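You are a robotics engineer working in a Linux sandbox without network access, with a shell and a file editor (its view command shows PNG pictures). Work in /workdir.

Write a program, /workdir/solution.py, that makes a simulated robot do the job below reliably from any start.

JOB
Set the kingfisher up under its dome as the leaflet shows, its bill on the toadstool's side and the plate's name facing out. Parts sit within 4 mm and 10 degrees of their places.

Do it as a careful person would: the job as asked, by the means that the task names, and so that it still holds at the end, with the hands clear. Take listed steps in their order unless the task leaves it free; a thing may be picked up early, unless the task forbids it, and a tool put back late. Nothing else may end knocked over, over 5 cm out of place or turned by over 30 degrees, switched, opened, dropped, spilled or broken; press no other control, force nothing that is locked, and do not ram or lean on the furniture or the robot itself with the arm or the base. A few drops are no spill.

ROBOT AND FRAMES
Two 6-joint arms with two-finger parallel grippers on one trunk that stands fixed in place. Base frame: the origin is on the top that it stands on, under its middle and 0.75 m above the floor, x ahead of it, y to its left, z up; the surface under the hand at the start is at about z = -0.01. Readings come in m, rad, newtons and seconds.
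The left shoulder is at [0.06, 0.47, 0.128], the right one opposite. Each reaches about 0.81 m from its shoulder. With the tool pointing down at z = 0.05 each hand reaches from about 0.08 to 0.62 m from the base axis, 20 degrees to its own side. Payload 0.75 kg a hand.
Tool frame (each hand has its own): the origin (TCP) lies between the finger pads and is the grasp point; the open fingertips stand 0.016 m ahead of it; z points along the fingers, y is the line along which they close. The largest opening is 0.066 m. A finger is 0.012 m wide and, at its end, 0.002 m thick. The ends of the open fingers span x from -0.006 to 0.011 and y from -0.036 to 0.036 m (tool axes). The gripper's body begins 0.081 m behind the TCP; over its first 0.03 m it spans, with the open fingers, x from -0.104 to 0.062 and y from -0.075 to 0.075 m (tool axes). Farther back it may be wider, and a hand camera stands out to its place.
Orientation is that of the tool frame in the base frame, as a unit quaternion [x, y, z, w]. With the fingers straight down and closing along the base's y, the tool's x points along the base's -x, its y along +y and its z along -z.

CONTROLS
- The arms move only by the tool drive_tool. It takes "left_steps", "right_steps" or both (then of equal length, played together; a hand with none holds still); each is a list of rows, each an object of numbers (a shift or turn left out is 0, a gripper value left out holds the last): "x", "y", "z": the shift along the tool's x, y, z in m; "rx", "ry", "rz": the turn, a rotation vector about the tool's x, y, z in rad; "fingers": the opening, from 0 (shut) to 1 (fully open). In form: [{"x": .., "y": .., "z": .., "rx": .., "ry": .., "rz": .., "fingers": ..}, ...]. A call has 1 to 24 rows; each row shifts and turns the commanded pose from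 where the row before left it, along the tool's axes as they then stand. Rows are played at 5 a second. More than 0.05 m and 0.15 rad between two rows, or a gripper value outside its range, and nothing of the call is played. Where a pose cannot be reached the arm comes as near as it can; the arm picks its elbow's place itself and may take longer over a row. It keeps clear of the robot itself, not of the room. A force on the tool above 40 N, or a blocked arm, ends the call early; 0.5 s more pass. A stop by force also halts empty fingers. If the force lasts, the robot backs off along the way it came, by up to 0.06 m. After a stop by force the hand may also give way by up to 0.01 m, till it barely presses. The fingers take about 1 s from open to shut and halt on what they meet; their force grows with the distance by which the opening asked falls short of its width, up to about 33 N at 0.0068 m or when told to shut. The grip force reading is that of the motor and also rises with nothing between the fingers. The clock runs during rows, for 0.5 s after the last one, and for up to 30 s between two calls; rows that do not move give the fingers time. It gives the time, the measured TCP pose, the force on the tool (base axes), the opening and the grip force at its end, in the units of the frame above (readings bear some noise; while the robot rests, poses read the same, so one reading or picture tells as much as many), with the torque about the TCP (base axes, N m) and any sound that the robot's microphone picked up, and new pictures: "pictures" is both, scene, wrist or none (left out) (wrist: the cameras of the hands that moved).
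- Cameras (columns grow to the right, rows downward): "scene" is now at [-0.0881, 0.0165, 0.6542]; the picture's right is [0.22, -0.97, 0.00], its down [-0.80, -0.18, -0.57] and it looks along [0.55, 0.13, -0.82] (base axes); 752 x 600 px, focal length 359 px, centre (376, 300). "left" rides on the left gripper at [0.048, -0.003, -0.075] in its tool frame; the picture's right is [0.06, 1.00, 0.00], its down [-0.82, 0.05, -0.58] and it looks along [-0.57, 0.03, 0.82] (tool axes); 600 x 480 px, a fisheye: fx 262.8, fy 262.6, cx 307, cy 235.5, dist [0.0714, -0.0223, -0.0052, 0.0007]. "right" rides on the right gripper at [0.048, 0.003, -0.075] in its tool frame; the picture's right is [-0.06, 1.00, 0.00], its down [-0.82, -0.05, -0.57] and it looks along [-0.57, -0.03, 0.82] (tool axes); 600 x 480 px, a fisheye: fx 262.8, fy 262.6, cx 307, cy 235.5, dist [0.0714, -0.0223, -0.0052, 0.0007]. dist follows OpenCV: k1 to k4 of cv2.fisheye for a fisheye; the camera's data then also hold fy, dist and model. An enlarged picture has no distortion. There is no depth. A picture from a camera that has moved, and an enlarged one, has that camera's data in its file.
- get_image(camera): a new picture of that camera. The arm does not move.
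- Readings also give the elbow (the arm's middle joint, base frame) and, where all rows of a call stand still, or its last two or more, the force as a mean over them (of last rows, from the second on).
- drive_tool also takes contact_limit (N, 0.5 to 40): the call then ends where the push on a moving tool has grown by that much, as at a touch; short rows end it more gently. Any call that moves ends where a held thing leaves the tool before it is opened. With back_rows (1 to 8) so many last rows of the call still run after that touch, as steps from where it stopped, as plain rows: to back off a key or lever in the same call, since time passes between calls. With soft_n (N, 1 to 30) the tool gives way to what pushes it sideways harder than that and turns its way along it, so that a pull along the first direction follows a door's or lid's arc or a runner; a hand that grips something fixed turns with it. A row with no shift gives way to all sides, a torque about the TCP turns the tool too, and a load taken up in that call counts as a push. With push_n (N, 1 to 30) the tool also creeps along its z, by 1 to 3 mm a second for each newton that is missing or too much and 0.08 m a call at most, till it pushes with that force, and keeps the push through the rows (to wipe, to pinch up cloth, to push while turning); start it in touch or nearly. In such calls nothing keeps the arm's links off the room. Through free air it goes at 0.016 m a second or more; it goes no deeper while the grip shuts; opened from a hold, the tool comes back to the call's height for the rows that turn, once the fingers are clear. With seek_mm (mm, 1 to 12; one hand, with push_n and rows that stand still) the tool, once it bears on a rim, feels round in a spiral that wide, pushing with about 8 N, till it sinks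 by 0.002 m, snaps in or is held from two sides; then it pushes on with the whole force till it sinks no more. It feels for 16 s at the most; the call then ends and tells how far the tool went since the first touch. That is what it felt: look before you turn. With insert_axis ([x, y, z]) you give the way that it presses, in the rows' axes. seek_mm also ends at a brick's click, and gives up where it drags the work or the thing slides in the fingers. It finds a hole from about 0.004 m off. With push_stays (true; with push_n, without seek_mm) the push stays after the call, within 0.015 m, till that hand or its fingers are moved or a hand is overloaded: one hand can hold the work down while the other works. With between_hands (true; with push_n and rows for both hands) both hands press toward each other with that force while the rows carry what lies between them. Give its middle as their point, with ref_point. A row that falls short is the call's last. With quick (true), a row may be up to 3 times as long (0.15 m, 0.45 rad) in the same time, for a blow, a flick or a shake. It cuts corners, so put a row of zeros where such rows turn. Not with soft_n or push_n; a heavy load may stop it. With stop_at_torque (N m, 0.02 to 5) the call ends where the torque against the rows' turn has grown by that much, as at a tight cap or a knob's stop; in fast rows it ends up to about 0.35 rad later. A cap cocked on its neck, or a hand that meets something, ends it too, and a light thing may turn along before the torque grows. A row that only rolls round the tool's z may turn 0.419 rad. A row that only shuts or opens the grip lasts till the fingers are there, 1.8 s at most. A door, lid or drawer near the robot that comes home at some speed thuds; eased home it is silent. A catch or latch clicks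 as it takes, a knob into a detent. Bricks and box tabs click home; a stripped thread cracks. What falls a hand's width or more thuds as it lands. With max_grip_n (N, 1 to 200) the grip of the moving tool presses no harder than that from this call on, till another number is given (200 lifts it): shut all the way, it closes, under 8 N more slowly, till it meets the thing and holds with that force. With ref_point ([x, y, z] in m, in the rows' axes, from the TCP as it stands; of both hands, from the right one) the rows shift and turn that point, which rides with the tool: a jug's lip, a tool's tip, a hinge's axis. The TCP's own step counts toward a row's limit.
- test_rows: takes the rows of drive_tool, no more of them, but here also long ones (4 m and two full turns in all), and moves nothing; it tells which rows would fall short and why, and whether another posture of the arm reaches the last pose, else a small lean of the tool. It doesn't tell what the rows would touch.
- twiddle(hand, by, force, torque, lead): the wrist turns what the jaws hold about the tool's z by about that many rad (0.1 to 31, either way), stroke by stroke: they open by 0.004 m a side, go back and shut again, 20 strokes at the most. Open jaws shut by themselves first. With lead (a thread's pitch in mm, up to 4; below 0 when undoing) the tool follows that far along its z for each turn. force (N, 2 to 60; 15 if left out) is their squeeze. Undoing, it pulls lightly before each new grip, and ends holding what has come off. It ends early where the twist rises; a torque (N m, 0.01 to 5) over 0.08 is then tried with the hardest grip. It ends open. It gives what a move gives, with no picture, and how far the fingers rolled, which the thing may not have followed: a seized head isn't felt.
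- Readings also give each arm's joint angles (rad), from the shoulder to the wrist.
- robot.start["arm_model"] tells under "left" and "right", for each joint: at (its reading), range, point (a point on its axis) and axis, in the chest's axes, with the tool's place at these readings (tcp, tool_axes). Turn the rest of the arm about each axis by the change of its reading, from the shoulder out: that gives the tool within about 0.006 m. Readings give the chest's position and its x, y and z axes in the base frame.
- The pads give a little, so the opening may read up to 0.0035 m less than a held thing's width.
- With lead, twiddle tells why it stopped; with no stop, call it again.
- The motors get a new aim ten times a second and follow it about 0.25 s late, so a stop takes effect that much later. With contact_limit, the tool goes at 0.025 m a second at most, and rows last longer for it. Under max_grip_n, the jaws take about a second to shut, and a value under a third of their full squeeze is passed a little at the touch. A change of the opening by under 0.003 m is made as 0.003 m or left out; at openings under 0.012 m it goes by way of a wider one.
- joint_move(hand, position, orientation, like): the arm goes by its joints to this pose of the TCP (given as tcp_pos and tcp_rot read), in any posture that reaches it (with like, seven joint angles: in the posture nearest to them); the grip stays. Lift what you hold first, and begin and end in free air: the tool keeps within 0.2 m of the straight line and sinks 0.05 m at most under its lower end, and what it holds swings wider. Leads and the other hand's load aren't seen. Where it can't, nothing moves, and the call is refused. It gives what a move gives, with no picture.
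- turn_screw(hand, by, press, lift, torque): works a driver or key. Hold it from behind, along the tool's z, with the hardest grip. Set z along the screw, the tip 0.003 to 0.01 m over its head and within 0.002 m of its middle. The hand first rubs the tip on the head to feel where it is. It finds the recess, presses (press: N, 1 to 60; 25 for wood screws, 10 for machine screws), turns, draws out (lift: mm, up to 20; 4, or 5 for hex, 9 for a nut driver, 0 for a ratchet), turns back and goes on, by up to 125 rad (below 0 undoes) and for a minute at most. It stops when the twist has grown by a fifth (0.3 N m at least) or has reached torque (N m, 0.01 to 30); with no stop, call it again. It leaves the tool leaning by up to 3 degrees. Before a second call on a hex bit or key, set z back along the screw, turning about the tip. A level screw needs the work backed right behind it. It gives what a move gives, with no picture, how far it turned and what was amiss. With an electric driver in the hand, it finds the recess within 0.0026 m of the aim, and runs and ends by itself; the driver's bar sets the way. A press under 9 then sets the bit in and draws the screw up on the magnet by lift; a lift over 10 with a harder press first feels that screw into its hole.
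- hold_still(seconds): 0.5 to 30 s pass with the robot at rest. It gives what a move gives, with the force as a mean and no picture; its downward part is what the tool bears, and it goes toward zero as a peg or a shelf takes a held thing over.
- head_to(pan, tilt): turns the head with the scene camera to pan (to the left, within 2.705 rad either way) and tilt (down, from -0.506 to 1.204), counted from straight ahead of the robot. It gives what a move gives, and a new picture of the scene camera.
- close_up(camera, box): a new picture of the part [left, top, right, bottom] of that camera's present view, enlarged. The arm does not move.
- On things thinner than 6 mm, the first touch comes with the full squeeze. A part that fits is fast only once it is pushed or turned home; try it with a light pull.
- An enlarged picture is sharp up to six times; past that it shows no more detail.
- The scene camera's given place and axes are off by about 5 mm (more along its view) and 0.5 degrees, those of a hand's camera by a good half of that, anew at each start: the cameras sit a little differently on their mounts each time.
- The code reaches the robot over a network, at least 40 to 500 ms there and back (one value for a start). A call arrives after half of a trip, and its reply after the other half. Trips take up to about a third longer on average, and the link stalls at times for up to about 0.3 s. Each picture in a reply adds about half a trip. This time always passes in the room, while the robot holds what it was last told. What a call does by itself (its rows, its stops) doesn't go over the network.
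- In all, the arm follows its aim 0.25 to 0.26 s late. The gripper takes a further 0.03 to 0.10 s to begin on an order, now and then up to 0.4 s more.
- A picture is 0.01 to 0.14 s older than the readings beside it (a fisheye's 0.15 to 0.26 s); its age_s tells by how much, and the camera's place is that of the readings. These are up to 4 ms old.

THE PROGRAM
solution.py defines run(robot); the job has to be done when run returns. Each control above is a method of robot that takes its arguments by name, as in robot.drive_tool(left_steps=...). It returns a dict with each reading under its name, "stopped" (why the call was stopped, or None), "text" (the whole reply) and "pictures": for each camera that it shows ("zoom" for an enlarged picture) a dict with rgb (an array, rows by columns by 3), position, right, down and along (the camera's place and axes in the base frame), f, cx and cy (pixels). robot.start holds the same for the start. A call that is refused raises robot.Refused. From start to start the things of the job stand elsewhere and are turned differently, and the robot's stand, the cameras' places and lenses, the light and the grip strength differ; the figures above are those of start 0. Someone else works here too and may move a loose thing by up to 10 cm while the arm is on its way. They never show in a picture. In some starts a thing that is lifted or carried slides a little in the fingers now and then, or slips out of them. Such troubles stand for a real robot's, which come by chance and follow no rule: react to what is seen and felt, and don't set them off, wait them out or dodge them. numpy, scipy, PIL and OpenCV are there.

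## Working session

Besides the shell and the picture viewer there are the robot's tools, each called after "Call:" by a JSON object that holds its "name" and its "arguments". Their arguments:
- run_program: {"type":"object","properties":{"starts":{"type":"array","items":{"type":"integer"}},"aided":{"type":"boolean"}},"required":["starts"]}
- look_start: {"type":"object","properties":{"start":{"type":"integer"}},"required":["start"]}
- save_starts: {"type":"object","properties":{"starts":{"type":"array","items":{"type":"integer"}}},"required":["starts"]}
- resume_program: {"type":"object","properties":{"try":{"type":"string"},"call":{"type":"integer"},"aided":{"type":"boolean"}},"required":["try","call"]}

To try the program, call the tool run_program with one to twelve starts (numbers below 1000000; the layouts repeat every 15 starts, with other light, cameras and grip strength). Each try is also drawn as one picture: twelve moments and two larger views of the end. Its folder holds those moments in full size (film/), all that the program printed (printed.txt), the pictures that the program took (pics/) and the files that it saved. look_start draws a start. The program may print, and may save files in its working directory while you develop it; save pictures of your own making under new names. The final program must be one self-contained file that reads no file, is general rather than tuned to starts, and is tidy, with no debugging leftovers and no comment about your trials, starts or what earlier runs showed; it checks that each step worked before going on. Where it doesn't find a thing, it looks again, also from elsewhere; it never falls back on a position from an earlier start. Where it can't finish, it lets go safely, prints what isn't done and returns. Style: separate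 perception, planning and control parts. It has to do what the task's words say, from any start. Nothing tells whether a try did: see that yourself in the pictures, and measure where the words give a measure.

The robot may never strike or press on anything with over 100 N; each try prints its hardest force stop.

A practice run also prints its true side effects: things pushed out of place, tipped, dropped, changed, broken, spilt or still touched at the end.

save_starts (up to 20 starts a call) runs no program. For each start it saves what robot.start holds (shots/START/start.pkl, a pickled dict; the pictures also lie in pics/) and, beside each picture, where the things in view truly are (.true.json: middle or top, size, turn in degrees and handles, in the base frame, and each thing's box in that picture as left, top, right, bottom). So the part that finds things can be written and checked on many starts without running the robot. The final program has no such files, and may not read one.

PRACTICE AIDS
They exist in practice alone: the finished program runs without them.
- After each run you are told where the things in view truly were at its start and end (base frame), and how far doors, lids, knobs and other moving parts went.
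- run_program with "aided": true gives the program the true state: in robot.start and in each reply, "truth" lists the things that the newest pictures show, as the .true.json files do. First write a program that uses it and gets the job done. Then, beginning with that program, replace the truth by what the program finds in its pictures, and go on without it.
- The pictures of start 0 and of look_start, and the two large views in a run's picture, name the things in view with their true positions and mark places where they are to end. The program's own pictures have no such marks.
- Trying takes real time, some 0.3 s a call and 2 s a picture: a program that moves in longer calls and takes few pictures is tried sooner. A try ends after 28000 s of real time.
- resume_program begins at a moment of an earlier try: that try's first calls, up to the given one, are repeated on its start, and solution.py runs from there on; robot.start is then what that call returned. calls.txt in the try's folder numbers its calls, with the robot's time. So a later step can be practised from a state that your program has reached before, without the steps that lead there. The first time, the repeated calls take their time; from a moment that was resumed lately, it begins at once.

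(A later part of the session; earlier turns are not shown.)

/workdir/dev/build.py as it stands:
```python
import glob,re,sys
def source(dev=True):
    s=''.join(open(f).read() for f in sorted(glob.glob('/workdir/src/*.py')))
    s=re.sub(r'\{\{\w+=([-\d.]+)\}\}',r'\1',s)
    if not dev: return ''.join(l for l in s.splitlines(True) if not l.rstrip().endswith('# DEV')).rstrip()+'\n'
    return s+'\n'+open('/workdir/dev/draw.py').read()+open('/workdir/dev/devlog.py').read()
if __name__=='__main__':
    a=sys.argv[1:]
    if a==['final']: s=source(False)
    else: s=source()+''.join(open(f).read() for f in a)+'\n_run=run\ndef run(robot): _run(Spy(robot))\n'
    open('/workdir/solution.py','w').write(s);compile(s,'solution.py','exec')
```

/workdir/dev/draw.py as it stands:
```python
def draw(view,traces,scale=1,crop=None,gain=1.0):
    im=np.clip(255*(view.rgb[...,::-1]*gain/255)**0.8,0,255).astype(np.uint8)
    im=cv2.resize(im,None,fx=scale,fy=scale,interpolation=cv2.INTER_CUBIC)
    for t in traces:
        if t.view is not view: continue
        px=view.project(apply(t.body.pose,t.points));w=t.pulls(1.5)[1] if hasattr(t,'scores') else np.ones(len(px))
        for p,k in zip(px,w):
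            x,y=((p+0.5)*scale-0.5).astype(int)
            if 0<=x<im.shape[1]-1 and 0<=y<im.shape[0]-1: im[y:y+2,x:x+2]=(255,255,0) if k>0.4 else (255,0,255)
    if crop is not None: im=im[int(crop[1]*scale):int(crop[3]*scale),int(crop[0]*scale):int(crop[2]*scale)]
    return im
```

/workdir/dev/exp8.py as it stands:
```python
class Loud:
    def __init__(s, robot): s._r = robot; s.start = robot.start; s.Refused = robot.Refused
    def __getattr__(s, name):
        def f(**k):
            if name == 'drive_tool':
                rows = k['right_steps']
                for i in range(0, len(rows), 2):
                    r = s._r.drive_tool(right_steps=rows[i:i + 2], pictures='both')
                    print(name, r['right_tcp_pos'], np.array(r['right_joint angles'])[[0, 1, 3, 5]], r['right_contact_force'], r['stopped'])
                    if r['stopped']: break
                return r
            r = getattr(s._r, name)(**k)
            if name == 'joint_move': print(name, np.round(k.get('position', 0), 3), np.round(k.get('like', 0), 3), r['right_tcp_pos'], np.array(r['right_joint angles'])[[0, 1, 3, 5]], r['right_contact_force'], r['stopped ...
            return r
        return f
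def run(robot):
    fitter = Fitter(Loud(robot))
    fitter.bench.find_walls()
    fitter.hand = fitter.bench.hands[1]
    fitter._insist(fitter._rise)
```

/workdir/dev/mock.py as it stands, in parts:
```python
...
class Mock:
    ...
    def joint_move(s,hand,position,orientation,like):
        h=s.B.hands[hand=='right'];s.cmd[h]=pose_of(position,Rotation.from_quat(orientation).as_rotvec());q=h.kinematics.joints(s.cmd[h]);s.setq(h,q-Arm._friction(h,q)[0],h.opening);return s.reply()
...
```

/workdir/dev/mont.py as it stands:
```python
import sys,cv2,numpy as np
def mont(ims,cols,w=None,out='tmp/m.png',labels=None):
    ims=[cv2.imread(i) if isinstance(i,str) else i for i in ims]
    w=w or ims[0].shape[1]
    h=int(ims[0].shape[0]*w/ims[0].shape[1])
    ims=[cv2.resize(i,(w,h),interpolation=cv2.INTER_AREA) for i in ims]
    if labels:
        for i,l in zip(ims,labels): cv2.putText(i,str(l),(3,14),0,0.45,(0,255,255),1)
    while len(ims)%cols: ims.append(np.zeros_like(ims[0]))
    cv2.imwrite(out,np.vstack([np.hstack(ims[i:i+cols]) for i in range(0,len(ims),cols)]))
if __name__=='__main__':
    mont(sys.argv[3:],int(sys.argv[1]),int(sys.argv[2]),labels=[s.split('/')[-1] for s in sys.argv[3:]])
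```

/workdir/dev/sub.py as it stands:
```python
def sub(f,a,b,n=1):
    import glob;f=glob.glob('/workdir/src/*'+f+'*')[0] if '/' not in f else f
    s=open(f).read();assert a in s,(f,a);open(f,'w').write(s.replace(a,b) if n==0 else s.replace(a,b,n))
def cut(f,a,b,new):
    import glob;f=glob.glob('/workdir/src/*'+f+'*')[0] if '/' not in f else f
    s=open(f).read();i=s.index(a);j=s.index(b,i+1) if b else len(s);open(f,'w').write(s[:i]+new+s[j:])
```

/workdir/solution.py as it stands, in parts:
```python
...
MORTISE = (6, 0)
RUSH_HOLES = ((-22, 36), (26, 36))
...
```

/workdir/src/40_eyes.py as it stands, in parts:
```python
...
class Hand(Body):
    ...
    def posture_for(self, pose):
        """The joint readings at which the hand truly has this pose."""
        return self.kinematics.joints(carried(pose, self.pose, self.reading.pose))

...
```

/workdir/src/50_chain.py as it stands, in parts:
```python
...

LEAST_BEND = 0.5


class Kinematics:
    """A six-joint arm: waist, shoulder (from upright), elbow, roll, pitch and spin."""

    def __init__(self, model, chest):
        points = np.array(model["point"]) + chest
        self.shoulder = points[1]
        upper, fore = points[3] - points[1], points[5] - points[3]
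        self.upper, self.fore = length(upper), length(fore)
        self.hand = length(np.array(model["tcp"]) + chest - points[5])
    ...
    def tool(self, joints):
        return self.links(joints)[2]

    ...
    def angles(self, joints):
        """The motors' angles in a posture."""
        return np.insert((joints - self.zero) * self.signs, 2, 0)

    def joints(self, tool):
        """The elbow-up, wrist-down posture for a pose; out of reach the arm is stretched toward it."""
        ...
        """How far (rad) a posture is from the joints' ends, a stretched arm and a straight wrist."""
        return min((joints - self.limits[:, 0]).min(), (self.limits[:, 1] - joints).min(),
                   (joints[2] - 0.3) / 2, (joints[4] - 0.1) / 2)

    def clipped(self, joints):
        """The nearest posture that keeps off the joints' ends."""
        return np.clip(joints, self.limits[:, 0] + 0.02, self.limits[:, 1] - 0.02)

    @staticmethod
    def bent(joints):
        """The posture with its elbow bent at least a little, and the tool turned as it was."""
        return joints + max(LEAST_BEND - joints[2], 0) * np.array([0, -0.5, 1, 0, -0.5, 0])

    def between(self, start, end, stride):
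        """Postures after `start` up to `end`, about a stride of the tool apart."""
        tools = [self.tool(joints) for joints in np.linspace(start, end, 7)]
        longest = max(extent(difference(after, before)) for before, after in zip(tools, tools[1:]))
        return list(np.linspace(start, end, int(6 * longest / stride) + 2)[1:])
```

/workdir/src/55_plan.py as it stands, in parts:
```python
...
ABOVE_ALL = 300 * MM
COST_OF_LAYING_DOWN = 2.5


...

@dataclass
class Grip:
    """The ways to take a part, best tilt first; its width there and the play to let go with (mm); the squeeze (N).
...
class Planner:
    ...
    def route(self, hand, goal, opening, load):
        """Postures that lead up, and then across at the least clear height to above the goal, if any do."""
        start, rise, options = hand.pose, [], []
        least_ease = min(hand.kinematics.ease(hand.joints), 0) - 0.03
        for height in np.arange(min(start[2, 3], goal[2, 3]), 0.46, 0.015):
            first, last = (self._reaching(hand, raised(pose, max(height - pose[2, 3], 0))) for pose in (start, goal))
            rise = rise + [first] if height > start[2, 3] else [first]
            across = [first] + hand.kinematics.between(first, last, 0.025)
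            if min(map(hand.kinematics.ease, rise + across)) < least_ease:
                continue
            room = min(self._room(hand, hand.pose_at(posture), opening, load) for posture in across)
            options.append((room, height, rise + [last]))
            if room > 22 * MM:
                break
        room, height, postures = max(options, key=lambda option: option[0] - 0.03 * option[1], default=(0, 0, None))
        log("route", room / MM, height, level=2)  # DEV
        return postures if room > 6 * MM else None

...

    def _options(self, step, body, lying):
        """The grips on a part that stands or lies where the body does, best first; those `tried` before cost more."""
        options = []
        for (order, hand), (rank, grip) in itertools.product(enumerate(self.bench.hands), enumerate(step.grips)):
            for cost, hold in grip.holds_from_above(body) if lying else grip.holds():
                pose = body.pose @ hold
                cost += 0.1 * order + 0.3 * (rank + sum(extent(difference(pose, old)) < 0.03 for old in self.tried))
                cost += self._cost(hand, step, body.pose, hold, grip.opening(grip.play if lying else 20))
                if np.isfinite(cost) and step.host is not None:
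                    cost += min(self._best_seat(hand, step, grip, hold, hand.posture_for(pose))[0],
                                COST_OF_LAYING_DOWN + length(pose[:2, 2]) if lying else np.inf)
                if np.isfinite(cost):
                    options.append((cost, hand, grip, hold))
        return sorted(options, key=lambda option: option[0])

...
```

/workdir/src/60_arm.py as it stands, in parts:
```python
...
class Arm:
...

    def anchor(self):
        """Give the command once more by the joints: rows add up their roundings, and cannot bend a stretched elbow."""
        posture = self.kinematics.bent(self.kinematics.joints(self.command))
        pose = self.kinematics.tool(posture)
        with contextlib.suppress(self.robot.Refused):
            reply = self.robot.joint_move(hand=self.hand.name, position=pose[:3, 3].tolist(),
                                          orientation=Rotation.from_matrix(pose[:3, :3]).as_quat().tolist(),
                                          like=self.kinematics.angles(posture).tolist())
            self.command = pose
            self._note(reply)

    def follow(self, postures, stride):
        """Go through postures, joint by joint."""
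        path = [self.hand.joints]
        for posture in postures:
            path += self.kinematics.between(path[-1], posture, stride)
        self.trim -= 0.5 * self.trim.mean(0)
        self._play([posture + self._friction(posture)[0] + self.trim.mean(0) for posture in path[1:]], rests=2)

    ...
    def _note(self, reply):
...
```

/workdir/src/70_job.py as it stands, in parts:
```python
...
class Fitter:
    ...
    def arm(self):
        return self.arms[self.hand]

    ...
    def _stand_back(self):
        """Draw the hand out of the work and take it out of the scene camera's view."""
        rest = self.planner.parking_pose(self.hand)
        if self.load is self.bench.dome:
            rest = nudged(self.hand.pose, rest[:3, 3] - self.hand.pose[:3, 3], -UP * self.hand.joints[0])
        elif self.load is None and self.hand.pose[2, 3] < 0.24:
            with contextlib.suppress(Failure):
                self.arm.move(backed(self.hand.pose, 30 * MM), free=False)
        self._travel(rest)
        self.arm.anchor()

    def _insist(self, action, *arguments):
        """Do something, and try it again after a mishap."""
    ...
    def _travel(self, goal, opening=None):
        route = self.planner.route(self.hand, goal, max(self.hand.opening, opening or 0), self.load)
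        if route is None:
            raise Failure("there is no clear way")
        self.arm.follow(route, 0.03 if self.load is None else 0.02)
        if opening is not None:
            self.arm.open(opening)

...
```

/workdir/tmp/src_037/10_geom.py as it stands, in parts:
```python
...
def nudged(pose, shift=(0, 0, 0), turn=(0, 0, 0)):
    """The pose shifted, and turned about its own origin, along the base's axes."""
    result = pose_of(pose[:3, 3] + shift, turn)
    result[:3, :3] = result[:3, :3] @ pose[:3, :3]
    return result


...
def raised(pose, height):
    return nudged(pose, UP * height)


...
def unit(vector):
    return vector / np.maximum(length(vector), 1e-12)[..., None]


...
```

View /workdir/tmp/m.png

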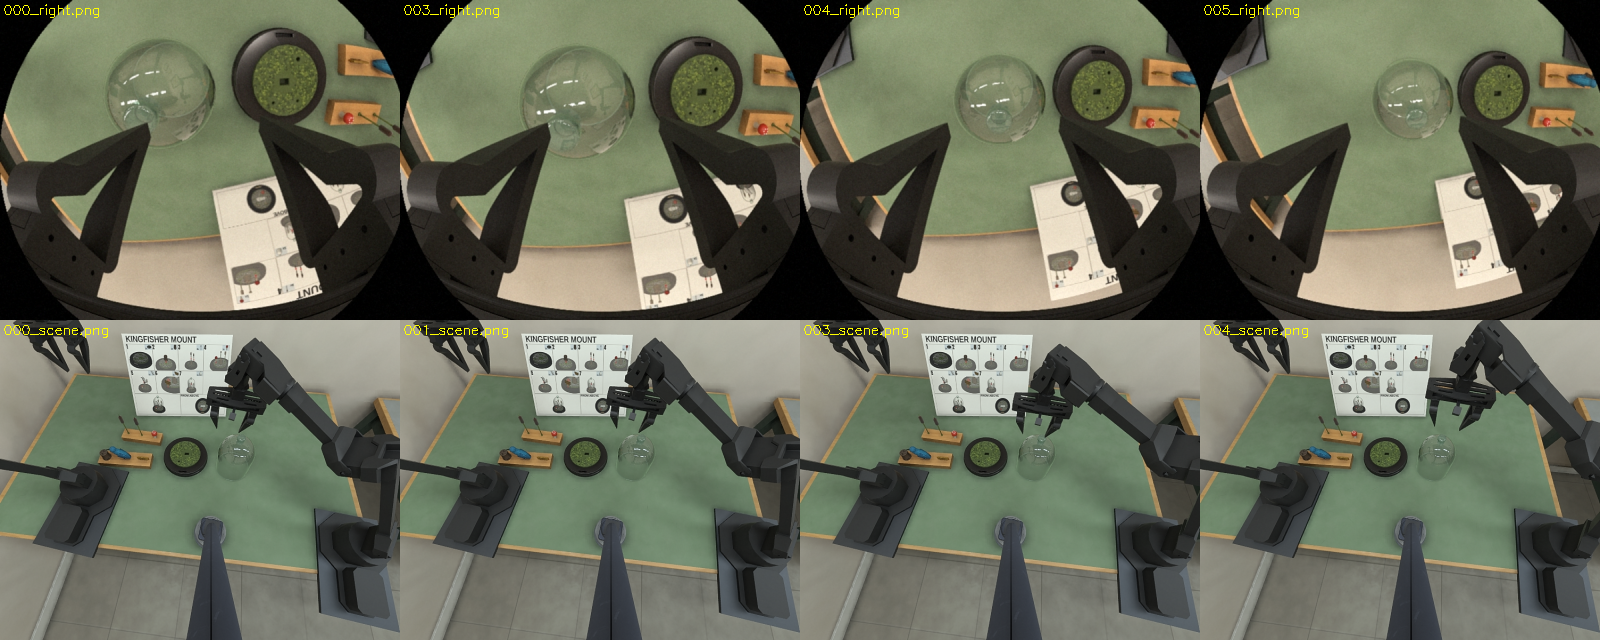

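```bash
cd /workdir; cat > tmp/e1.py <<'E'
import sys;sys.path.insert(0,'dev')
from sub import *
cut('50_','''    @staticmethod
    def bent(joints):''','    def between(self','')
sub('50_','''LEAST_BEND = 0.5


class Kinematics:''','''class Kinematics:''')
sub('55_','COST_OF_LAYING_DOWN = 2.5\n','LEAST_BEND = 0.5\nCOST_OF_LAYING_DOWN = 2.5\n')
cut('55_','''    @staticmethod
    def _reaching(hand, pose):''','    def _options(','')
sub('55_','(self._reaching(hand, raised(pose, max(height - pose[2, 3], 0))) for','(reaching(hand, raised(pose, max(height - pose[2, 3], 0))) for')
sub('55_','''@dataclass
class Grip:''','''def reaching(hand, pose):
    """The posture for a pose, drawn in toward the arm's foot as far as it takes to keep the elbow bent."""
    inward = unit((hand.kinematics.shoulder - pose[:3, 3]) * (1, 1, 0))
    postures = (hand.posture_for(nudged(pose, inward * way)) for way in np.arange(0, 0.3, 0.005))
    return next((posture for posture in postures if posture[2] > LEAST_BEND), hand.posture_for(pose))


@dataclass
class Grip:''')
cut('60_','    def anchor(self):','    def follow(','''    def swing_to(self, posture):
        """Command a posture by its joints, if the robot lets it: rows may bend a stretched elbow the wrong way."""
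        pose = self.kinematics.tool(posture)
        with contextlib.suppress(self.robot.Refused):
            reply = self.robot.joint_move(hand=self.hand.name, position=pose[:3, 3].tolist(),
                                          orientation=Rotation.from_matrix(pose[:3, :3]).as_quat().tolist(),
                                          like=self.kinematics.angles(posture).tolist())
            self.command = pose
            self._note(reply)

    def anchor(self):
        """Give the present command once more as an absolute one, so that the rows' roundings do not add up."""
        self.swing_to(self.kinematics.joints(self.command))

''')
sub('70_','''        self.arm.anchor()
        self._travel(raised(self.hand.pose, max(ABOVE_ALL - self.hand.pose[2, 3], 0)))
''','''        above = raised(self.hand.pose, max(ABOVE_ALL - self.hand.pose[2, 3], 0))
        if self.hand.joints[2] < LEAST_BEND:
            self.arm.swing_to(reaching(self.hand, above))
        self._travel(above)
''')
E
python3 tmp/e1.py; sed -i 's/for i in range(0, len(rows), 2)/for i in range(0, len(rows), 24)/; s/rows\[i:i + 2\], pictures=.both./rows[i:i + 24]/; 1i np.set_printoptions(precision=3)' dev/exp8.py; python3 dev/build.py dev/exp8.py
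```

```text
(no output)
```

Call:
{"name": "run_program", "arguments": {"starts": [90,120,1001]}}

```text
start 90: the program ran to its end; ended at 9 s after 5 calls; force stops 0; side effects: none; picture: runs/045_start90/film.png
truly, at the start (base frame, m): stump middle [0.17, 0.345, 0.024], turned -101.0 degrees; bulrush middle [0.326, 0.369, 0.058], turned -109.0 degrees; bulrush middle [0.306, 0.312, 0.058], turned -109.0 degrees; toadstool middle [0.287, 0.255, 0.025], turned -109.0 degrees; wired kingfisher middle [0.159, 0.287, 0.043], turned -101.0 degrees; kingfisher plate middle [0.142, 0.197, 0.02], turned -101.0 degrees; knobbed dome middle [0.246, -0.123, 0.086], turned -120.0 degrees; mossy plinth middle [0.335, 0.099, 0.006], turned -94.0 degrees; groundwork block middle [0.306, 0.312, 0.003], turned -109.0 degrees; bird block middle [0.156, 0.271, 0.003], turned -101.0 degrees; kingfisher leaflet middle [0.595, 0.097, 0.124], turned -84.0 degrees
truly, at the end (base frame, m): stump middle [0.17, 0.345, 0.024], turned -101.0 degrees; bulrush middle [0.326, 0.369, 0.058], turned -109.0 degrees; bulrush middle [0.306, 0.312, 0.058], turned -109.0 degrees; toadstool middle [0.287, 0.255, 0.025], turned -109.0 degrees; wired kingfisher middle [0.159, 0.287, 0.043], turned -101.0 degrees; kingfisher plate middle [0.142, 0.197, 0.02], turned -101.0 degrees; knobbed dome middle [0.246, -0.123, 0.086], turned -120.0 degrees; groundwork block middle [0.306, 0.312, 0.003], turned -109.0 degrees; bird block middle [0.156, 0.271, 0.003], turned -101.0 degrees; mossy plinth middle [0.335, 0.099, 0.006], turned -94.0 degrees; kingfisher leaflet middle [0.595, 0.097, 0.124], turned -84.0 degrees
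joint_move [ 0.252 -0.072  0.3  ] [ 1.122  0.475  0.     0.677 -0.     2.037  1.121] [0.2534, -0.0669, 0.2793] [1.122 0.459 0.745 2.035] [5.3, 11.0, 6.1] None
drive_tool [0.2527, -0.0701, 0.293] [1.121 0.433 0.737 2.033] [0.0, 0.5, -4.9] None
drive_tool [0.3392, -0.469, 0.3065] [ 0.003 -0.07   1.412  2.059] [7.0, 1.7, 4.5] None
joint_move [ 0.333 -0.47   0.315] [ 0.    -0.044  0.     1.356 -0.     2.065  0.   ] [0.3391, -0.4691, 0.3067] [ 0.003 -0.072  1.412  2.059] [8.5, 0.2, 4.2] None

start 120: the program ran to its end; ended at 9 s after 5 calls; force stops 0; side effects: none; picture: runs/045_start120/film.png
truly, at the start (base frame, m): stump middle [0.17, 0.345, 0.027], turned -101.0 degrees; bulrush middle [0.326, 0.369, 0.062], turned -109.0 degrees; bulrush middle [0.306, 0.312, 0.062], turned -109.0 degrees; toadstool middle [0.287, 0.255, 0.028], turned -109.0 degrees; wired kingfisher middle [0.159, 0.287, 0.046], turned -101.0 degrees; kingfisher plate middle [0.142, 0.197, 0.023], turned -101.0 degrees; knobbed dome middle [0.246, -0.123, 0.089], turned -120.0 degrees; mossy plinth middle [0.335, 0.099, 0.01], turned -94.0 degrees; groundwork block middle [0.306, 0.312, 0.007], turned -109.0 degrees; kingfisher leaflet middle [0.595, 0.097, 0.127], turned -84.0 degrees; bird block middle [0.156, 0.271, 0.007], turned -101.0 degrees
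truly, at the end (base frame, m): stump middle [0.17, 0.345, 0.027], turned -101.0 degrees; bulrush middle [0.326, 0.369, 0.062], turned -109.0 degrees; bulrush middle [0.306, 0.312, 0.062], turned -109.0 degrees; toadstool middle [0.287, 0.255, 0.028], turned -109.0 degrees; wired kingfisher middle [0.159, 0.287, 0.046], turned -101.0 degrees; kingfisher plate middle [0.142, 0.197, 0.023], turned -101.0 degrees; knobbed dome middle [0.246, -0.123, 0.089], turned -120.0 degrees; groundwork block middle [0.306, 0.312, 0.007], turned -109.0 degrees; bird block middle [0.156, 0.271, 0.007], turned -101.0 degrees
joint_move [ 0.255 -0.068  0.3  ] [1.119 0.417 0.    0.738 0.    2.003 1.119] [0.2578, -0.0614, 0.281] [1.121 0.463 0.731 2.009] [6.3, 13.8, 8.5] None
drive_tool [0.2558, -0.0647, 0.293] [1.121 0.436 0.731 2.007] [0.6, 2.8, -3.8] None
drive_tool [0.3376, -0.4448, 0.3061] [ 0.089 -0.075  1.417  2.056] [8.9, 1.4, 4.2] None
joint_move [ 0.332 -0.446  0.315] [ 0.087 -0.099  0.     1.412 -0.     2.064 -0.   ] [0.337, -0.4453, 0.3062] [ 0.087 -0.075  1.417  2.058] [4.9, 0.3, 1.1] None

start 1001: the program ran to its end; ended at 9 s after 5 calls; force stops 0; side effects: none; picture: runs/045_start1001/film.png
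truly, at the start (base frame, m): stump middle [0.205, 0.464, 0.024], turned -82.0 degrees; bulrush middle [0.336, 0.423, 0.059], turned -87.0 degrees; bulrush middle [0.339, 0.363, 0.059], turned -87.0 degrees; toadstool middle [0.341, 0.303, 0.025], turned -87.0 degrees; wired kingfisher middle [0.213, 0.406, 0.044], turned -82.0 degrees; kingfisher plate middle [0.225, 0.315, 0.02], turned -82.0 degrees; knobbed dome middle [0.284, -0.04, 0.086], turned -81.0 degrees; mossy plinth middle [0.284, 0.156, 0.007], turned -84.0 degrees; groundwork block middle [0.339, 0.363, 0.004], turned -87.0 degrees; bird block middle [0.215, 0.39, 0.004], turned -82.0 degrees; kingfisher leaflet middle [0.593, 0.25, 0.124], turned -79.0 degrees
truly, at the end (base frame, m): stump middle [0.205, 0.464, 0.024], turned -82.0 degrees; bulrush middle [0.336, 0.423, 0.059], turned -87.0 degrees; bulrush middle [0.339, 0.363, 0.059], turned -87.0 degrees; toadstool middle [0.341, 0.303, 0.025], turned -87.0 degrees; wired kingfisher middle [0.213, 0.406, 0.044], turned -82.0 degrees; kingfisher plate middle [0.225, 0.315, 0.02], turned -82.0 degrees; knobbed dome middle [0.284, -0.04, 0.086], turned -81.0 degrees; groundwork block middle [0.339, 0.363, 0.004], turned -87.0 degrees; bird block middle [0.215, 0.39, 0.004], turned -82.0 degrees; kingfisher leaflet middle [0.593, 0.25, 0.124], turned -79.0 degrees; mossy plinth middle [0.284, 0.156, 0.007], turned -84.0 degrees
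joint_move [ 0.257 -0.065  0.3  ] [1.117 0.426 0.    0.722 0.002 2.001 1.115] [0.2611, -0.0587, 0.2769] [1.115 0.468 0.738 1.991] [3.3, 8.3, 3.2] None
drive_tool [0.2596, -0.0617, 0.2927] [1.115 0.454 0.702 2.012] [4.9, 10.1, 4.0] None
drive_tool [0.3295, -0.3963, 0.3063] [ 0.265 -0.07   1.412  2.061] [8.3, 2.9, 3.9] None
joint_move [ 0.324 -0.399  0.315] [ 0.262 -0.099  0.     1.412  0.     2.064  0.   ] [0.3293, -0.3975, 0.3064] [ 0.262 -0.07   1.412  2.063] [7.7, 2.2, 3.0] None
```

```bash
cd /workdir; python3 dev/lint.py; python3 dev/build.py final; wc -l solution.py; grep -n "DEV\|log(\|snap(" solution.py | head; awk 'length>120' solution.py | head; rm -rf tmp/src_046; cp -r src tmp/src_046; cp solution.py tmp/final_046.py
```

```text
2173 lines
unused ['run', '_']
seen_from {'eye'}
undefined set()
2173 solution.py
417:    logs = np.log(np.asarray(rgb, np.float32) + 10)
```

Call:
{"name": "run_program", "arguments": {"starts": [90,200,201,202,203,204,205,206,207,208,209,210]}}

```text
start 90: the program ran to its end; ended at 470 s after 324 calls; force stops 0; side effects: none; picture: runs/046_start90/film.png
truly, at the start (base frame, m): stump middle [0.17, 0.345, 0.024], turned -101.0 degrees; bulrush middle [0.326, 0.369, 0.058], turned -109.0 degrees; bulrush middle [0.306, 0.312, 0.058], turned -109.0 degrees; toadstool middle [0.287, 0.255, 0.025], turned -109.0 degrees; wired kingfisher middle [0.159, 0.287, 0.043], turned -101.0 degrees; kingfisher plate middle [0.142, 0.197, 0.02], turned -101.0 degrees; knobbed dome middle [0.246, -0.123, 0.086], turned -120.0 degrees; mossy plinth middle [0.335, 0.099, 0.006], turned -94.0 degrees; groundwork block middle [0.306, 0.312, 0.003], turned -109.0 degrees; bird block middle [0.156, 0.271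, 0.003], turned -101.0 degrees; kingfisher leaflet middle [0.595, 0.097, 0.124], turned -84.0 degrees
truly, at the end (base frame, m): stump middle [0.334, 0.093, 0.03], turned -93.0 degrees; bulrush middle [0.369, 0.07, 0.064], turned -138.0 degrees; bulrush middle [0.372, 0.118, 0.064], turned -122.0 degrees; toadstool middle [0.298, 0.12, 0.031], turned -92.0 degrees; wired kingfisher middle [0.335, 0.109, 0.081], turned -93.0 degrees; kingfisher plate middle [0.257, 0.103, 0.019], turned -94.0 degrees; knobbed dome middle [0.335, 0.099, 0.109], turned -106.0 degrees; groundwork block middle [0.307, 0.314, 0.003], turned -109.0 degrees; bird block middle [0.156, 0.271, 0.003], turned -101.0 degrees
The kingfisher stands under its dome.

start 200: the program ran to its end; ended at 513 s after 322 calls; force stops 0; side effects: none; picture: runs/046_start200/film.png
truly, at the start (base frame, m): stump middle [0.28, 0.462, 0.025], turned -100.0 degrees; bulrush middle [0.388, 0.435, 0.059], turned -86.0 degrees; bulrush middle [0.393, 0.375, 0.059], turned -86.0 degrees; toadstool middle [0.397, 0.315, 0.026], turned -86.0 degrees; wired kingfisher middle [0.27, 0.403, 0.044], turned -100.0 degrees; kingfisher plate middle [0.255, 0.314, 0.021], turned -100.0 degrees; knobbed dome middle [0.181, -0.064, 0.087], turned -85.0 degrees; bird block middle [0.268, 0.388, 0.004], turned -100.0 degrees; groundwork block middle [0.393, 0.375, 0.004], turned -86.0 degrees; mossy plinth middle [0.336, 0.118, 0.007], turned -93.0 degrees; kingfisher leaflet middle [0.588, 0.16, 0.125], turned -85.0 degrees
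truly, at the end (base frame, m): stump middle [0.336, 0.113, 0.031], turned -93.0 degrees; bulrush middle [0.371, 0.09, 0.065], turned -122.0 degrees; bulrush middle [0.373, 0.139, 0.065], turned -123.0 degrees; toadstool middle [0.299, 0.14, 0.032], turned -124.0 degrees; wired kingfisher middle [0.337, 0.128, 0.082], turned -93.0 degrees; kingfisher plate middle [0.258, 0.122, 0.02], turned -93.0 degrees; knobbed dome middle [0.337, 0.118, 0.11], turned -44.0 degrees; bird block middle [0.268, 0.387, 0.004], turned -100.0 degrees; groundwork block middle [0.391, 0.375, 0.004], turned -85.0 degrees
The kingfisher stands under its dome.

start 201: the program ran to its end; ended at 542 s after 314 calls; force stops 0; side effects: none; picture: runs/046_start201/film.png
truly, at the start (base frame, m): stump middle [0.195, 0.449, 0.024], turned -87.0 degrees; bulrush middle [0.361, 0.374, 0.059], turned -55.0 degrees; bulrush middle [0.396, 0.324, 0.059], turned -55.0 degrees; toadstool middle [0.43, 0.275, 0.025], turned -55.0 degrees; wired kingfisher middle [0.198, 0.39, 0.044], turned -87.0 degrees; kingfisher plate middle [0.202, 0.299, 0.02], turned -87.0 degrees; knobbed dome middle [0.212, -0.064, 0.086], turned -93.0 degrees; groundwork block middle [0.396, 0.324, 0.004], turned -55.0 degrees; bird block middle [0.199, 0.374, 0.004], turned -87.0 degrees; mossy plinth middle [0.318, 0.11, 0.007], turned -92.0 degrees
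truly, at the end (base frame, m): stump middle [0.318, 0.104, 0.03], turned -93.0 degrees; bulrush middle [0.353, 0.083, 0.065], turned -92.0 degrees; bulrush middle [0.355, 0.131, 0.065], turned -78.0 degrees; toadstool middle [0.281, 0.131, 0.031], turned -93.0 degrees; wired kingfisher middle [0.319, 0.12, 0.082], turned -93.0 degrees; kingfisher plate middle [0.24, 0.113, 0.019], turned -92.0 degrees; knobbed dome middle [0.317, 0.111, 0.109], turned -80.0 degrees; bird block middle [0.224, 0.373, 0.004], turned -86.0 degrees; groundwork block middle [0.396, 0.324, 0.004], turned -55.0 degrees
The kingfisher stands under its dome.

start 202: the program ran to its end; ended at 445 s after 290 calls; force stops 0; side effects: none; picture: runs/046_start202/film.png
truly, at the start (base frame, m): stump middle [0.112, 0.331, 0.029], turned -82.0 degrees; bulrush middle [0.234, 0.348, 0.063], turned -48.0 degrees; bulrush middle [0.274, 0.303, 0.063], turned -48.0 degrees; toadstool middle [0.314, 0.259, 0.03], turned -48.0 degrees; wired kingfisher middle [0.121, 0.272, 0.048], turned -82.0 degrees; kingfisher plate middle [0.133, 0.182, 0.025], turned -82.0 degrees; knobbed dome middle [0.242, -0.138, 0.091], turned -106.0 degrees; groundwork block middle [0.274, 0.303, 0.008], turned -48.0 degrees; bird block middle [0.123, 0.256, 0.008], turned -82.0 degrees; kingfisher leaflet middle [0.634, 0.155, 0.129], turned -92.0 degrees
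truly, at the end (base frame, m): stump middle [0.318, 0.061, 0.035], turned -88.0 degrees; bulrush middle [0.355, 0.043, 0.069], turned -73.0 degrees; bulrush middle [0.353, 0.091, 0.069], turned -57.0 degrees; toadstool middle [0.279, 0.085, 0.036], turned -73.0 degrees; wired kingfisher middle [0.318, 0.077, 0.086], turned -88.0 degrees; kingfisher plate middle [0.24, 0.063, 0.024], turned -88.0 degrees; knobbed dome middle [0.32, 0.068, 0.114], turned -102.0 degrees; groundwork block middle [0.272, 0.303, 0.008], turned -48.0 degrees
The kingfisher stands under its dome.

start 203: the program ran to its end; ended at 551 s after 406 calls; force stops 0; side effects: none; picture: runs/046_start203/film.png
truly, at the start (base frame, m): stump middle [0.17, 0.377, 0.029], turned -134.0 degrees; bulrush middle [0.458, 0.217, 0.063], turned -153.0 degrees; bulrush middle [0.404, 0.19, 0.063], turned -153.0 degrees; toadstool middle [0.351, 0.163, 0.03], turned -153.0 degrees; wired kingfisher middle [0.13, 0.334, 0.048], turned -134.0 degrees; kingfisher plate middle [0.067, 0.269, 0.025], turned -134.0 degrees; knobbed dome middle [0.101, -0.131, 0.091], turned -142.0 degrees; bird block middle [0.119, 0.323, 0.008], turned -134.0 degrees; groundwork block middle [0.404, 0.19, 0.008], turned -153.0 degrees; mossy plinth middle [0.173, 0.091, 0.011], turned -129.0 degrees
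truly, at the end (base frame, m): stump middle [0.169, 0.086, 0.035], turned -128.0 degrees; bulrush middle [0.185, 0.048, 0.069], turned 173.0 degrees; bulrush middle [0.215, 0.085, 0.069], turned -171.0 degrees; toadstool middle [0.156, 0.13, 0.036], turned 171.0 degrees; wired kingfisher middle [0.179, 0.098, 0.086], turned -128.0 degrees; kingfisher plate middle [0.113, 0.14, 0.024], turned -129.0 degrees; knobbed dome middle [0.174, 0.09, 0.114], turned -134.0 degrees; kingfisher leaflet middle [0.477, -0.065, 0.129], turned -130.0 degrees; bird block middle [0.141, 0.31, 0.008], turned -133.0 degrees
The kingfisher stands under its dome.

start 204: the program ran to its end; ended at 583 s after 291 calls; force stops 0; side effects: none; picture: runs/046_start204/film.png
truly, at the start (base frame, m): stump middle [0.22, 0.447, 0.025], turned -97.0 degrees; bulrush middle [0.387, 0.37, 0.06], turned -130.0 degrees; bulrush middle [0.348, 0.324, 0.06], turned -130.0 degrees; toadstool middle [0.309, 0.278, 0.026], turned -130.0 degrees; wired kingfisher middle [0.213, 0.388, 0.045], turned -97.0 degrees; kingfisher plate middle [0.203, 0.298, 0.021], turned -97.0 degrees; knobbed dome middle [0.262, -0.104, 0.087], turned -126.0 degrees; groundwork block middle [0.348, 0.324, 0.005], turned -130.0 degrees; bird block middle [0.212, 0.373, 0.005], turned -97.0 degrees; mossy plinth middle [0.334, 0.132, 0.008], turned -92.0 degrees; kingfisher leaflet middle [0.578, 0.14, 0.125], turned -93.0 degrees
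truly, at the end (base frame, m): stump middle [0.333, 0.126, 0.031], turned -92.0 degrees; bulrush middle [0.369, 0.105, 0.066], turned -167.0 degrees; bulrush middle [0.37, 0.153, 0.066], turned -152.0 degrees; toadstool middle [0.296, 0.154, 0.032], turned -137.0 degrees; wired kingfisher middle [0.334, 0.142, 0.083], turned -92.0 degrees; kingfisher plate middle [0.256, 0.135, 0.02], turned -92.0 degrees; knobbed dome middle [0.335, 0.131, 0.11], turned -98.0 degrees; bird block middle [0.213, 0.374, 0.005], turned -97.0 degrees; groundwork block middle [0.348, 0.325, 0.005], turned -130.0 degrees
The kingfisher stands under its dome.

start 205: the program ran to its end; ended at 545 s after 375 calls; force stops 0; side effects: none; picture: runs/046_start205/film.png
truly, at the start (base frame, m): stump middle [0.189, 0.361, 0.026], turned -90.0 degrees; bulrush middle [0.375, 0.385, 0.061], turned -124.0 degrees; bulrush middle [0.341, 0.336, 0.061], turned -124.0 degrees; toadstool middle [0.307, 0.286, 0.027], turned -124.0 degrees; wired kingfisher middle [0.189, 0.302, 0.045], turned -90.0 degrees; kingfisher plate middle [0.188, 0.211, 0.022], turned -90.0 degrees; knobbed dome middle [0.285, -0.086, 0.088], turned -78.0 degrees; groundwork block middle [0.341, 0.336, 0.006], turned -124.0 degrees; bird block middle [0.189, 0.286, 0.006], turned -90.0 degrees; mossy plinth middle [0.323, 0.117, 0.009], turned -95.0 degrees
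truly, at the end (base frame, m): stump middle [0.322, 0.112, 0.032], turned -95.0 degrees; bulrush middle [0.357, 0.088, 0.067], turned -155.0 degrees; bulrush middle [0.361, 0.135, 0.067], turned -140.0 degrees; toadstool middle [0.287, 0.141, 0.033], turned -139.0 degrees; wired kingfisher middle [0.324, 0.127, 0.083], turned -95.0 degrees; kingfisher plate middle [0.246, 0.125, 0.021], turned -95.0 degrees; knobbed dome middle [0.322, 0.118, 0.111], turned -54.0 degrees; groundwork block middle [0.34, 0.335, 0.006], turned -124.0 degrees; bird block middle [0.195, 0.26, 0.006], turned -89.0 degrees
The kingfisher stands under its dome.

start 206: the program ran to its end; ended at 506 s after 362 calls; force stops 0; side effects: none; picture: runs/046_start206/film.png
truly, at the start (base frame, m): stump middle [0.206, 0.464, 0.027], turned -82.0 degrees; bulrush middle [0.336, 0.422, 0.061], turned -87.0 degrees; bulrush middle [0.339, 0.363, 0.061], turned -87.0 degrees; toadstool middle [0.342, 0.303, 0.028], turned -87.0 degrees; wired kingfisher middle [0.213, 0.405, 0.046], turned -82.0 degrees; kingfisher plate middle [0.225, 0.315, 0.023], turned -82.0 degrees; knobbed dome middle [0.284, -0.04, 0.089], turned -81.0 degrees; groundwork block middle [0.339, 0.363, 0.006], turned -87.0 degrees; bird block middle [0.215, 0.39, 0.006], turned -82.0 degrees; mossy plinth middle [0.284, 0.156, 0.009], turned -84.0 degrees; kingfisher leaflet middle [0.593, 0.25, 0.127], turned -79.0 degrees
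truly, at the end (base frame, m): stump middle [0.285, 0.15, 0.033], turned -84.0 degrees; bulrush middle [0.323, 0.134, 0.067], turned -128.0 degrees; bulrush middle [0.318, 0.182, 0.067], turned -113.0 degrees; toadstool middle [0.244, 0.172, 0.034], turned -113.0 degrees; wired kingfisher middle [0.283, 0.166, 0.084], turned -84.0 degrees; kingfisher plate middle [0.206, 0.148, 0.022], turned -83.0 degrees; knobbed dome middle [0.284, 0.154, 0.112], turned -62.0 degrees; groundwork block middle [0.338, 0.362, 0.006], turned -88.0 degrees; bird block middle [0.215, 0.39, 0.006], turned -82.0 degrees
The kingfisher stands under its dome.

start 207: the program ran to its end; ended at 479 s after 335 calls; force stops 0; side effects: none; picture: runs/046_start207/film.png
truly, at the start (base frame, m): stump middle [0.135, 0.273, 0.03], turned -90.0 degrees; bulrush middle [0.306, 0.347, 0.064], turned -81.0 degrees; bulrush middle [0.316, 0.288, 0.064], turned -81.0 degrees; toadstool middle [0.325, 0.228, 0.031], turned -81.0 degrees; wired kingfisher middle [0.135, 0.213, 0.049], turned -90.0 degrees; kingfisher plate middle [0.135, 0.123, 0.026], turned -90.0 degrees; knobbed dome middle [0.251, -0.141, 0.092], turned -75.0 degrees; groundwork block middle [0.316, 0.288, 0.009], turned -81.0 degrees; kingfisher leaflet middle [0.542, 0.185, 0.13], turned -97.0 degrees; bird block middle [0.135, 0.198, 0.009], turned -90.0 degrees; mossy plinth middle [0.302, 0.078, 0.012], turned -85.0 degrees
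truly, at the end (base frame, m): stump middle [0.302, 0.072, 0.036], turned -85.0 degrees; bulrush middle [0.34, 0.055, 0.07], turned -117.0 degrees; bulrush middle [0.336, 0.103, 0.07], turned -101.0 degrees; toadstool middle [0.262, 0.094, 0.037], turned -101.0 degrees; wired kingfisher middle [0.301, 0.087, 0.087], turned -85.0 degrees; kingfisher plate middle [0.224, 0.071, 0.025], turned -86.0 degrees; knobbed dome middle [0.303, 0.078, 0.115], turned -69.0 degrees; groundwork block middle [0.317, 0.286, 0.009], turned -81.0 degrees
The kingfisher stands under its dome.

start 208: the program ran to its end; ended at 467 s after 290 calls; force stops 0; side effects: none; picture: runs/046_start208/film.png
truly, at the start (base frame, m): stump middle [0.139, 0.291, 0.028], turned -103.0 degrees; bulrush middle [0.319, 0.295, 0.062], turned -53.0 degrees; bulrush middle [0.355, 0.247, 0.062], turned -53.0 degrees; toadstool middle [0.392, 0.199, 0.029], turned -53.0 degrees; wired kingfisher middle [0.126, 0.234, 0.047], turned -103.0 degrees; kingfisher plate middle [0.106, 0.145, 0.024], turned -103.0 degrees; knobbed dome middle [0.236, -0.162, 0.09], turned -79.0 degrees; groundwork block middle [0.355, 0.247, 0.007], turned -53.0 degrees; bird block middle [0.122, 0.218, 0.007], turned -103.0 degrees; kingfisher leaflet middle [0.599, 0.127, 0.128], turned -76.0 degrees
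truly, at the end (base frame, m): stump middle [0.316, 0.025, 0.034], turned -88.0 degrees; bulrush middle [0.352, 0.006, 0.068], turned -73.0 degrees; bulrush middle [0.351, 0.055, 0.068], turned -71.0 degrees; toadstool middle [0.277, 0.05, 0.035], turned -85.0 degrees; wired kingfisher middle [0.315, 0.041, 0.085], turned -88.0 degrees; kingfisher plate middle [0.237, 0.029, 0.023], turned -88.0 degrees; knobbed dome middle [0.317, 0.031, 0.113], turned -74.0 degrees; groundwork block middle [0.356, 0.246, 0.007], turned -54.0 degrees
The kingfisher stands under its dome.

start 209: the program ran to its end; ended at 521 s after 298 calls; force stops 0; side effects: none; picture: runs/046_start209/film.png
truly, at the start (base frame, m): stump middle [0.219, 0.452, 0.029], turned -76.0 degrees; bulrush middle [0.464, 0.429, 0.063], turned -127.0 degrees; bulrush middle [0.428, 0.381, 0.063], turned -127.0 degrees; toadstool middle [0.393, 0.333, 0.03], turned -127.0 degrees; wired kingfisher middle [0.233, 0.395, 0.048], turned -76.0 degrees; kingfisher plate middle [0.255, 0.307, 0.025], turned -76.0 degrees; knobbed dome middle [0.28, -0.055, 0.091], turned -86.0 degrees; groundwork block middle [0.428, 0.381, 0.008], turned -127.0 degrees; bird block middle [0.237, 0.379, 0.008], turned -76.0 degrees; kingfisher leaflet middle [0.633, 0.239, 0.129], turned -88.0 degrees; mossy plinth middle [0.333, 0.145, 0.011], turned -91.0 degrees
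truly, at the end (base frame, m): stump middle [0.333, 0.139, 0.035], turned -91.0 degrees; bulrush middle [0.369, 0.118, 0.069], turned -167.0 degrees; bulrush middle [0.37, 0.166, 0.069], turned -167.0 degrees; toadstool middle [0.296, 0.166, 0.036], turned -151.0 degrees; wired kingfisher middle [0.333, 0.155, 0.086], turned -91.0 degrees; kingfisher plate middle [0.256, 0.146, 0.024], turned -91.0 degrees; knobbed dome middle [0.333, 0.144, 0.114], turned -73.0 degrees; bird block middle [0.238, 0.381, 0.008], turned -76.0 degrees; groundwork block middle [0.429, 0.381, 0.008], turned -126.0 degrees
The kingfisher stands under its dome.

start 210: the program ran to its end; ended at 424 s after 289 calls; force stops 0; side effects: none; picture: runs/046_start210/film.png
truly, at the start (base frame, m): stump middle [0.17, 0.345, 0.023], turned -101.0 degrees; bulrush middle [0.326, 0.369, 0.058], turned -109.0 degrees; bulrush middle [0.306, 0.312, 0.058], turned -109.0 degrees; toadstool middle [0.287, 0.255, 0.024], turned -109.0 degrees; wired kingfisher middle [0.159, 0.287, 0.043], turned -101.0 degrees; kingfisher plate middle [0.142, 0.197, 0.019], turned -101.0 degrees; knobbed dome middle [0.246, -0.123, 0.085], turned -120.0 degrees; groundwork block middle [0.306, 0.312, 0.003], turned -109.0 degrees; bird block middle [0.156, 0.271, 0.003], turned -101.0 degrees; mossy plinth middle [0.335, 0.099, 0.006], turned -94.0 degrees
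truly, at the end (base frame, m): stump middle [0.334, 0.093, 0.029], turned -93.0 degrees; bulrush middle [0.369, 0.071, 0.064], turned -139.0 degrees; bulrush middle [0.372, 0.119, 0.064], turned -124.0 degrees; toadstool middle [0.298, 0.121, 0.03], turned -123.0 degrees; wired kingfisher middle [0.335, 0.109, 0.081], turned -93.0 degrees; kingfisher plate middle [0.257, 0.104, 0.018], turned -93.0 degrees; knobbed dome middle [0.335, 0.098, 0.108], turned -111.0 degrees; groundwork block middle [0.306, 0.312, 0.003], turned -109.0 degrees; bird block middle [0.157, 0.271, 0.003], turned -101.0 degrees
The kingfisher stands under its dome.
```

```bash
cd /workdir; grep -n "^MORTISE\|^RUSH_HOLES\|^TOADSTOOL_HOLE\|^SLOT" src/*.py; ls runs/046_start200; cat > dev/meas.py <<'E'
import sys,numpy as np
sys.path.insert(0,'/workdir')
import solution as S
P=np.array([S.MORTISE,S.RUSH_HOLES[0],S.RUSH_HOLES[1],S.TOADSTOOL_HOLE,(S.MORTISE[0]-15.5,S.MORTISE[1]),S.SLOT,(0,0)],float)
Z=np.array([24,58,58,25,75,13,103])
for l in sys.stdin:
    v=list(map(float,l.split()));n,pl,yaw,parts,yaws=int(v[0]),np.array(v[1:4]),v[4],np.array(v[5:26]).reshape(7,3),np.array(v[26:])
    a=np.radians(yaw);R=np.array([[np.cos(a),-np.sin(a)],[np.sin(a),np.cos(a)]]);loc=(parts[:,:2]-pl[:2])@R
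    d=np.linalg.norm(loc-P,axis=1);d[1:3]=np.minimum(d[1:3],np.linalg.norm(loc[[2,1]]-P[1:3],axis=1))
    print(n,'xy',d.round(1),'z',abs(parts[:,2]-pl[2]-Z).max(),'deg',abs(yaws-yaw).max())
E
python3 dev/meas.py <<'E'
90 335 99 6 -94 334 93 30 369 70 64 372 118 64 298 120 31 335 109 81 257 103 19 335 99 109 -93 -93 -94
200 336 118 7 -93 336 113 31 371 90 65 373 139 65 299 140 32 337 128 82 258 122 20 337 118 110 -93 -93 -93
201 318 110 7 -92 318 104 30 353 83 65 355 131 65 281 131 31 319 120 82 240 113 19 317 111 109 -93 -93 -92
202 318 67 11 -87 318 61 35 355 43 69 353 91 69 279 85 36 318 77 86 240 63 24 320 68 114 -88 -88 -88
203 173 91 11 -129 169 86 35 185 48 69 215 85 69 156 130 36 179 98 86 113 140 24 174 90 114 -128 -128 -129
204 334 132 8 -92 333 126 31 369 105 66 370 153 66 296 154 32 334 142 83 256 135 20 335 131 110 -92 -92 -92
205 323 117 9 -95 322 112 32 357 88 67 361 135 67 287 141 33 324 127 83 246 125 21 322 118 111 -95 -95 -95
206 284 156 9 -84 285 150 33 323 134 67 318 182 67 244 172 34 283 166 84 206 148 22 284 154 112 -84 -84 -83
207 302 78 12 -85 302 72 36 340 55 70 336 103 70 262 94 37 301 87 87 224 71 25 303 78 115 -85 -85 -86
208 315 31 10 -88 316 25 34 352 6 68 351 55 68 277 50 35 315 41 85 237 29 23 317 31 113 -88 -88 -88
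209 333 145 11 -91 333 139 35 369 118 69 370 166 69 296 166 36 333 155 86 256 146 24 333 144 114 -91 -91 -91
210 335 99 6 -94 334 93 29 369 71 64 372 119 64 298 121 30 335 109 81 257 104 18 335 98 108 -93 -93 -93
E
ls runs/046_start203/pics | tail -6; python3 dev/mont.py 4 400 $(for s in 90 200 201 202 203 204 205 206 207 208 209 210; do ls runs/046_start$s/film/11_*; done)
```

```text
src/25_models.py:27:MORTISE = (6, 0)
src/25_models.py:28:RUSH_HOLES = ((-22, 36), (26, 36))
src/25_models.py:29:TOADSTOOL_HOLE = (-20, -38)
src/25_models.py:30:SLOT = (0, -78.5)
calls.txt
film
film.png
pics
printed.txt
solution.py
90 xy [0.6 0.6 0.6 1.7 0.8 1.5 0. ] z 0.0 deg 1.0
200 xy [1.  0.9 0.4 0.1 0.7 0.4 1. ] z 0.0 deg 0.0
201 xy [0.2 0.4 0.3 0.4 0.8 0.5 1.4] z 1.0 deg 1.0
202 xy [0.3 0.2 0.3 0.  0.7 0.4 2.2] z 0.0 deg 1.0
203 xy [0.4 0.5 0.4 0.5 0.4 1.1 1.4] z 0.0 deg 1.0
204 xy [0.8 0.8 0.3 1.  0.6 0.5 1.4] z 1.0 deg 0.0
205 xy [1.1 0.8 0.4 0.8 0.6 1.7 1.4] z 1.0 deg 0.0
206 xy [0.4 0.6 0.5 0.1 0.6 0.2 2. ] z 0.0 deg 1.0
207 xy [0.5 0.1 0.3 0.7 0.5 0.3 1. ] z 0.0 deg 1.0
208 xy [0.8 1.1 0.3 0.8 0.6 0.9 2. ] z 0.0 deg 0.0
209 xy [0.1 0.7 0.6 0.7 0.5 1.5 1. ] z 0.0 deg 0.0
210 xy [0.6 0.7 0.5 0.8 0.8 0.6 1. ] z 1.0 deg 1.0
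441_zoom.json
441_zoom.png
444_zoom.json
444_zoom.png
445_zoom.json
445_zoom.png
```

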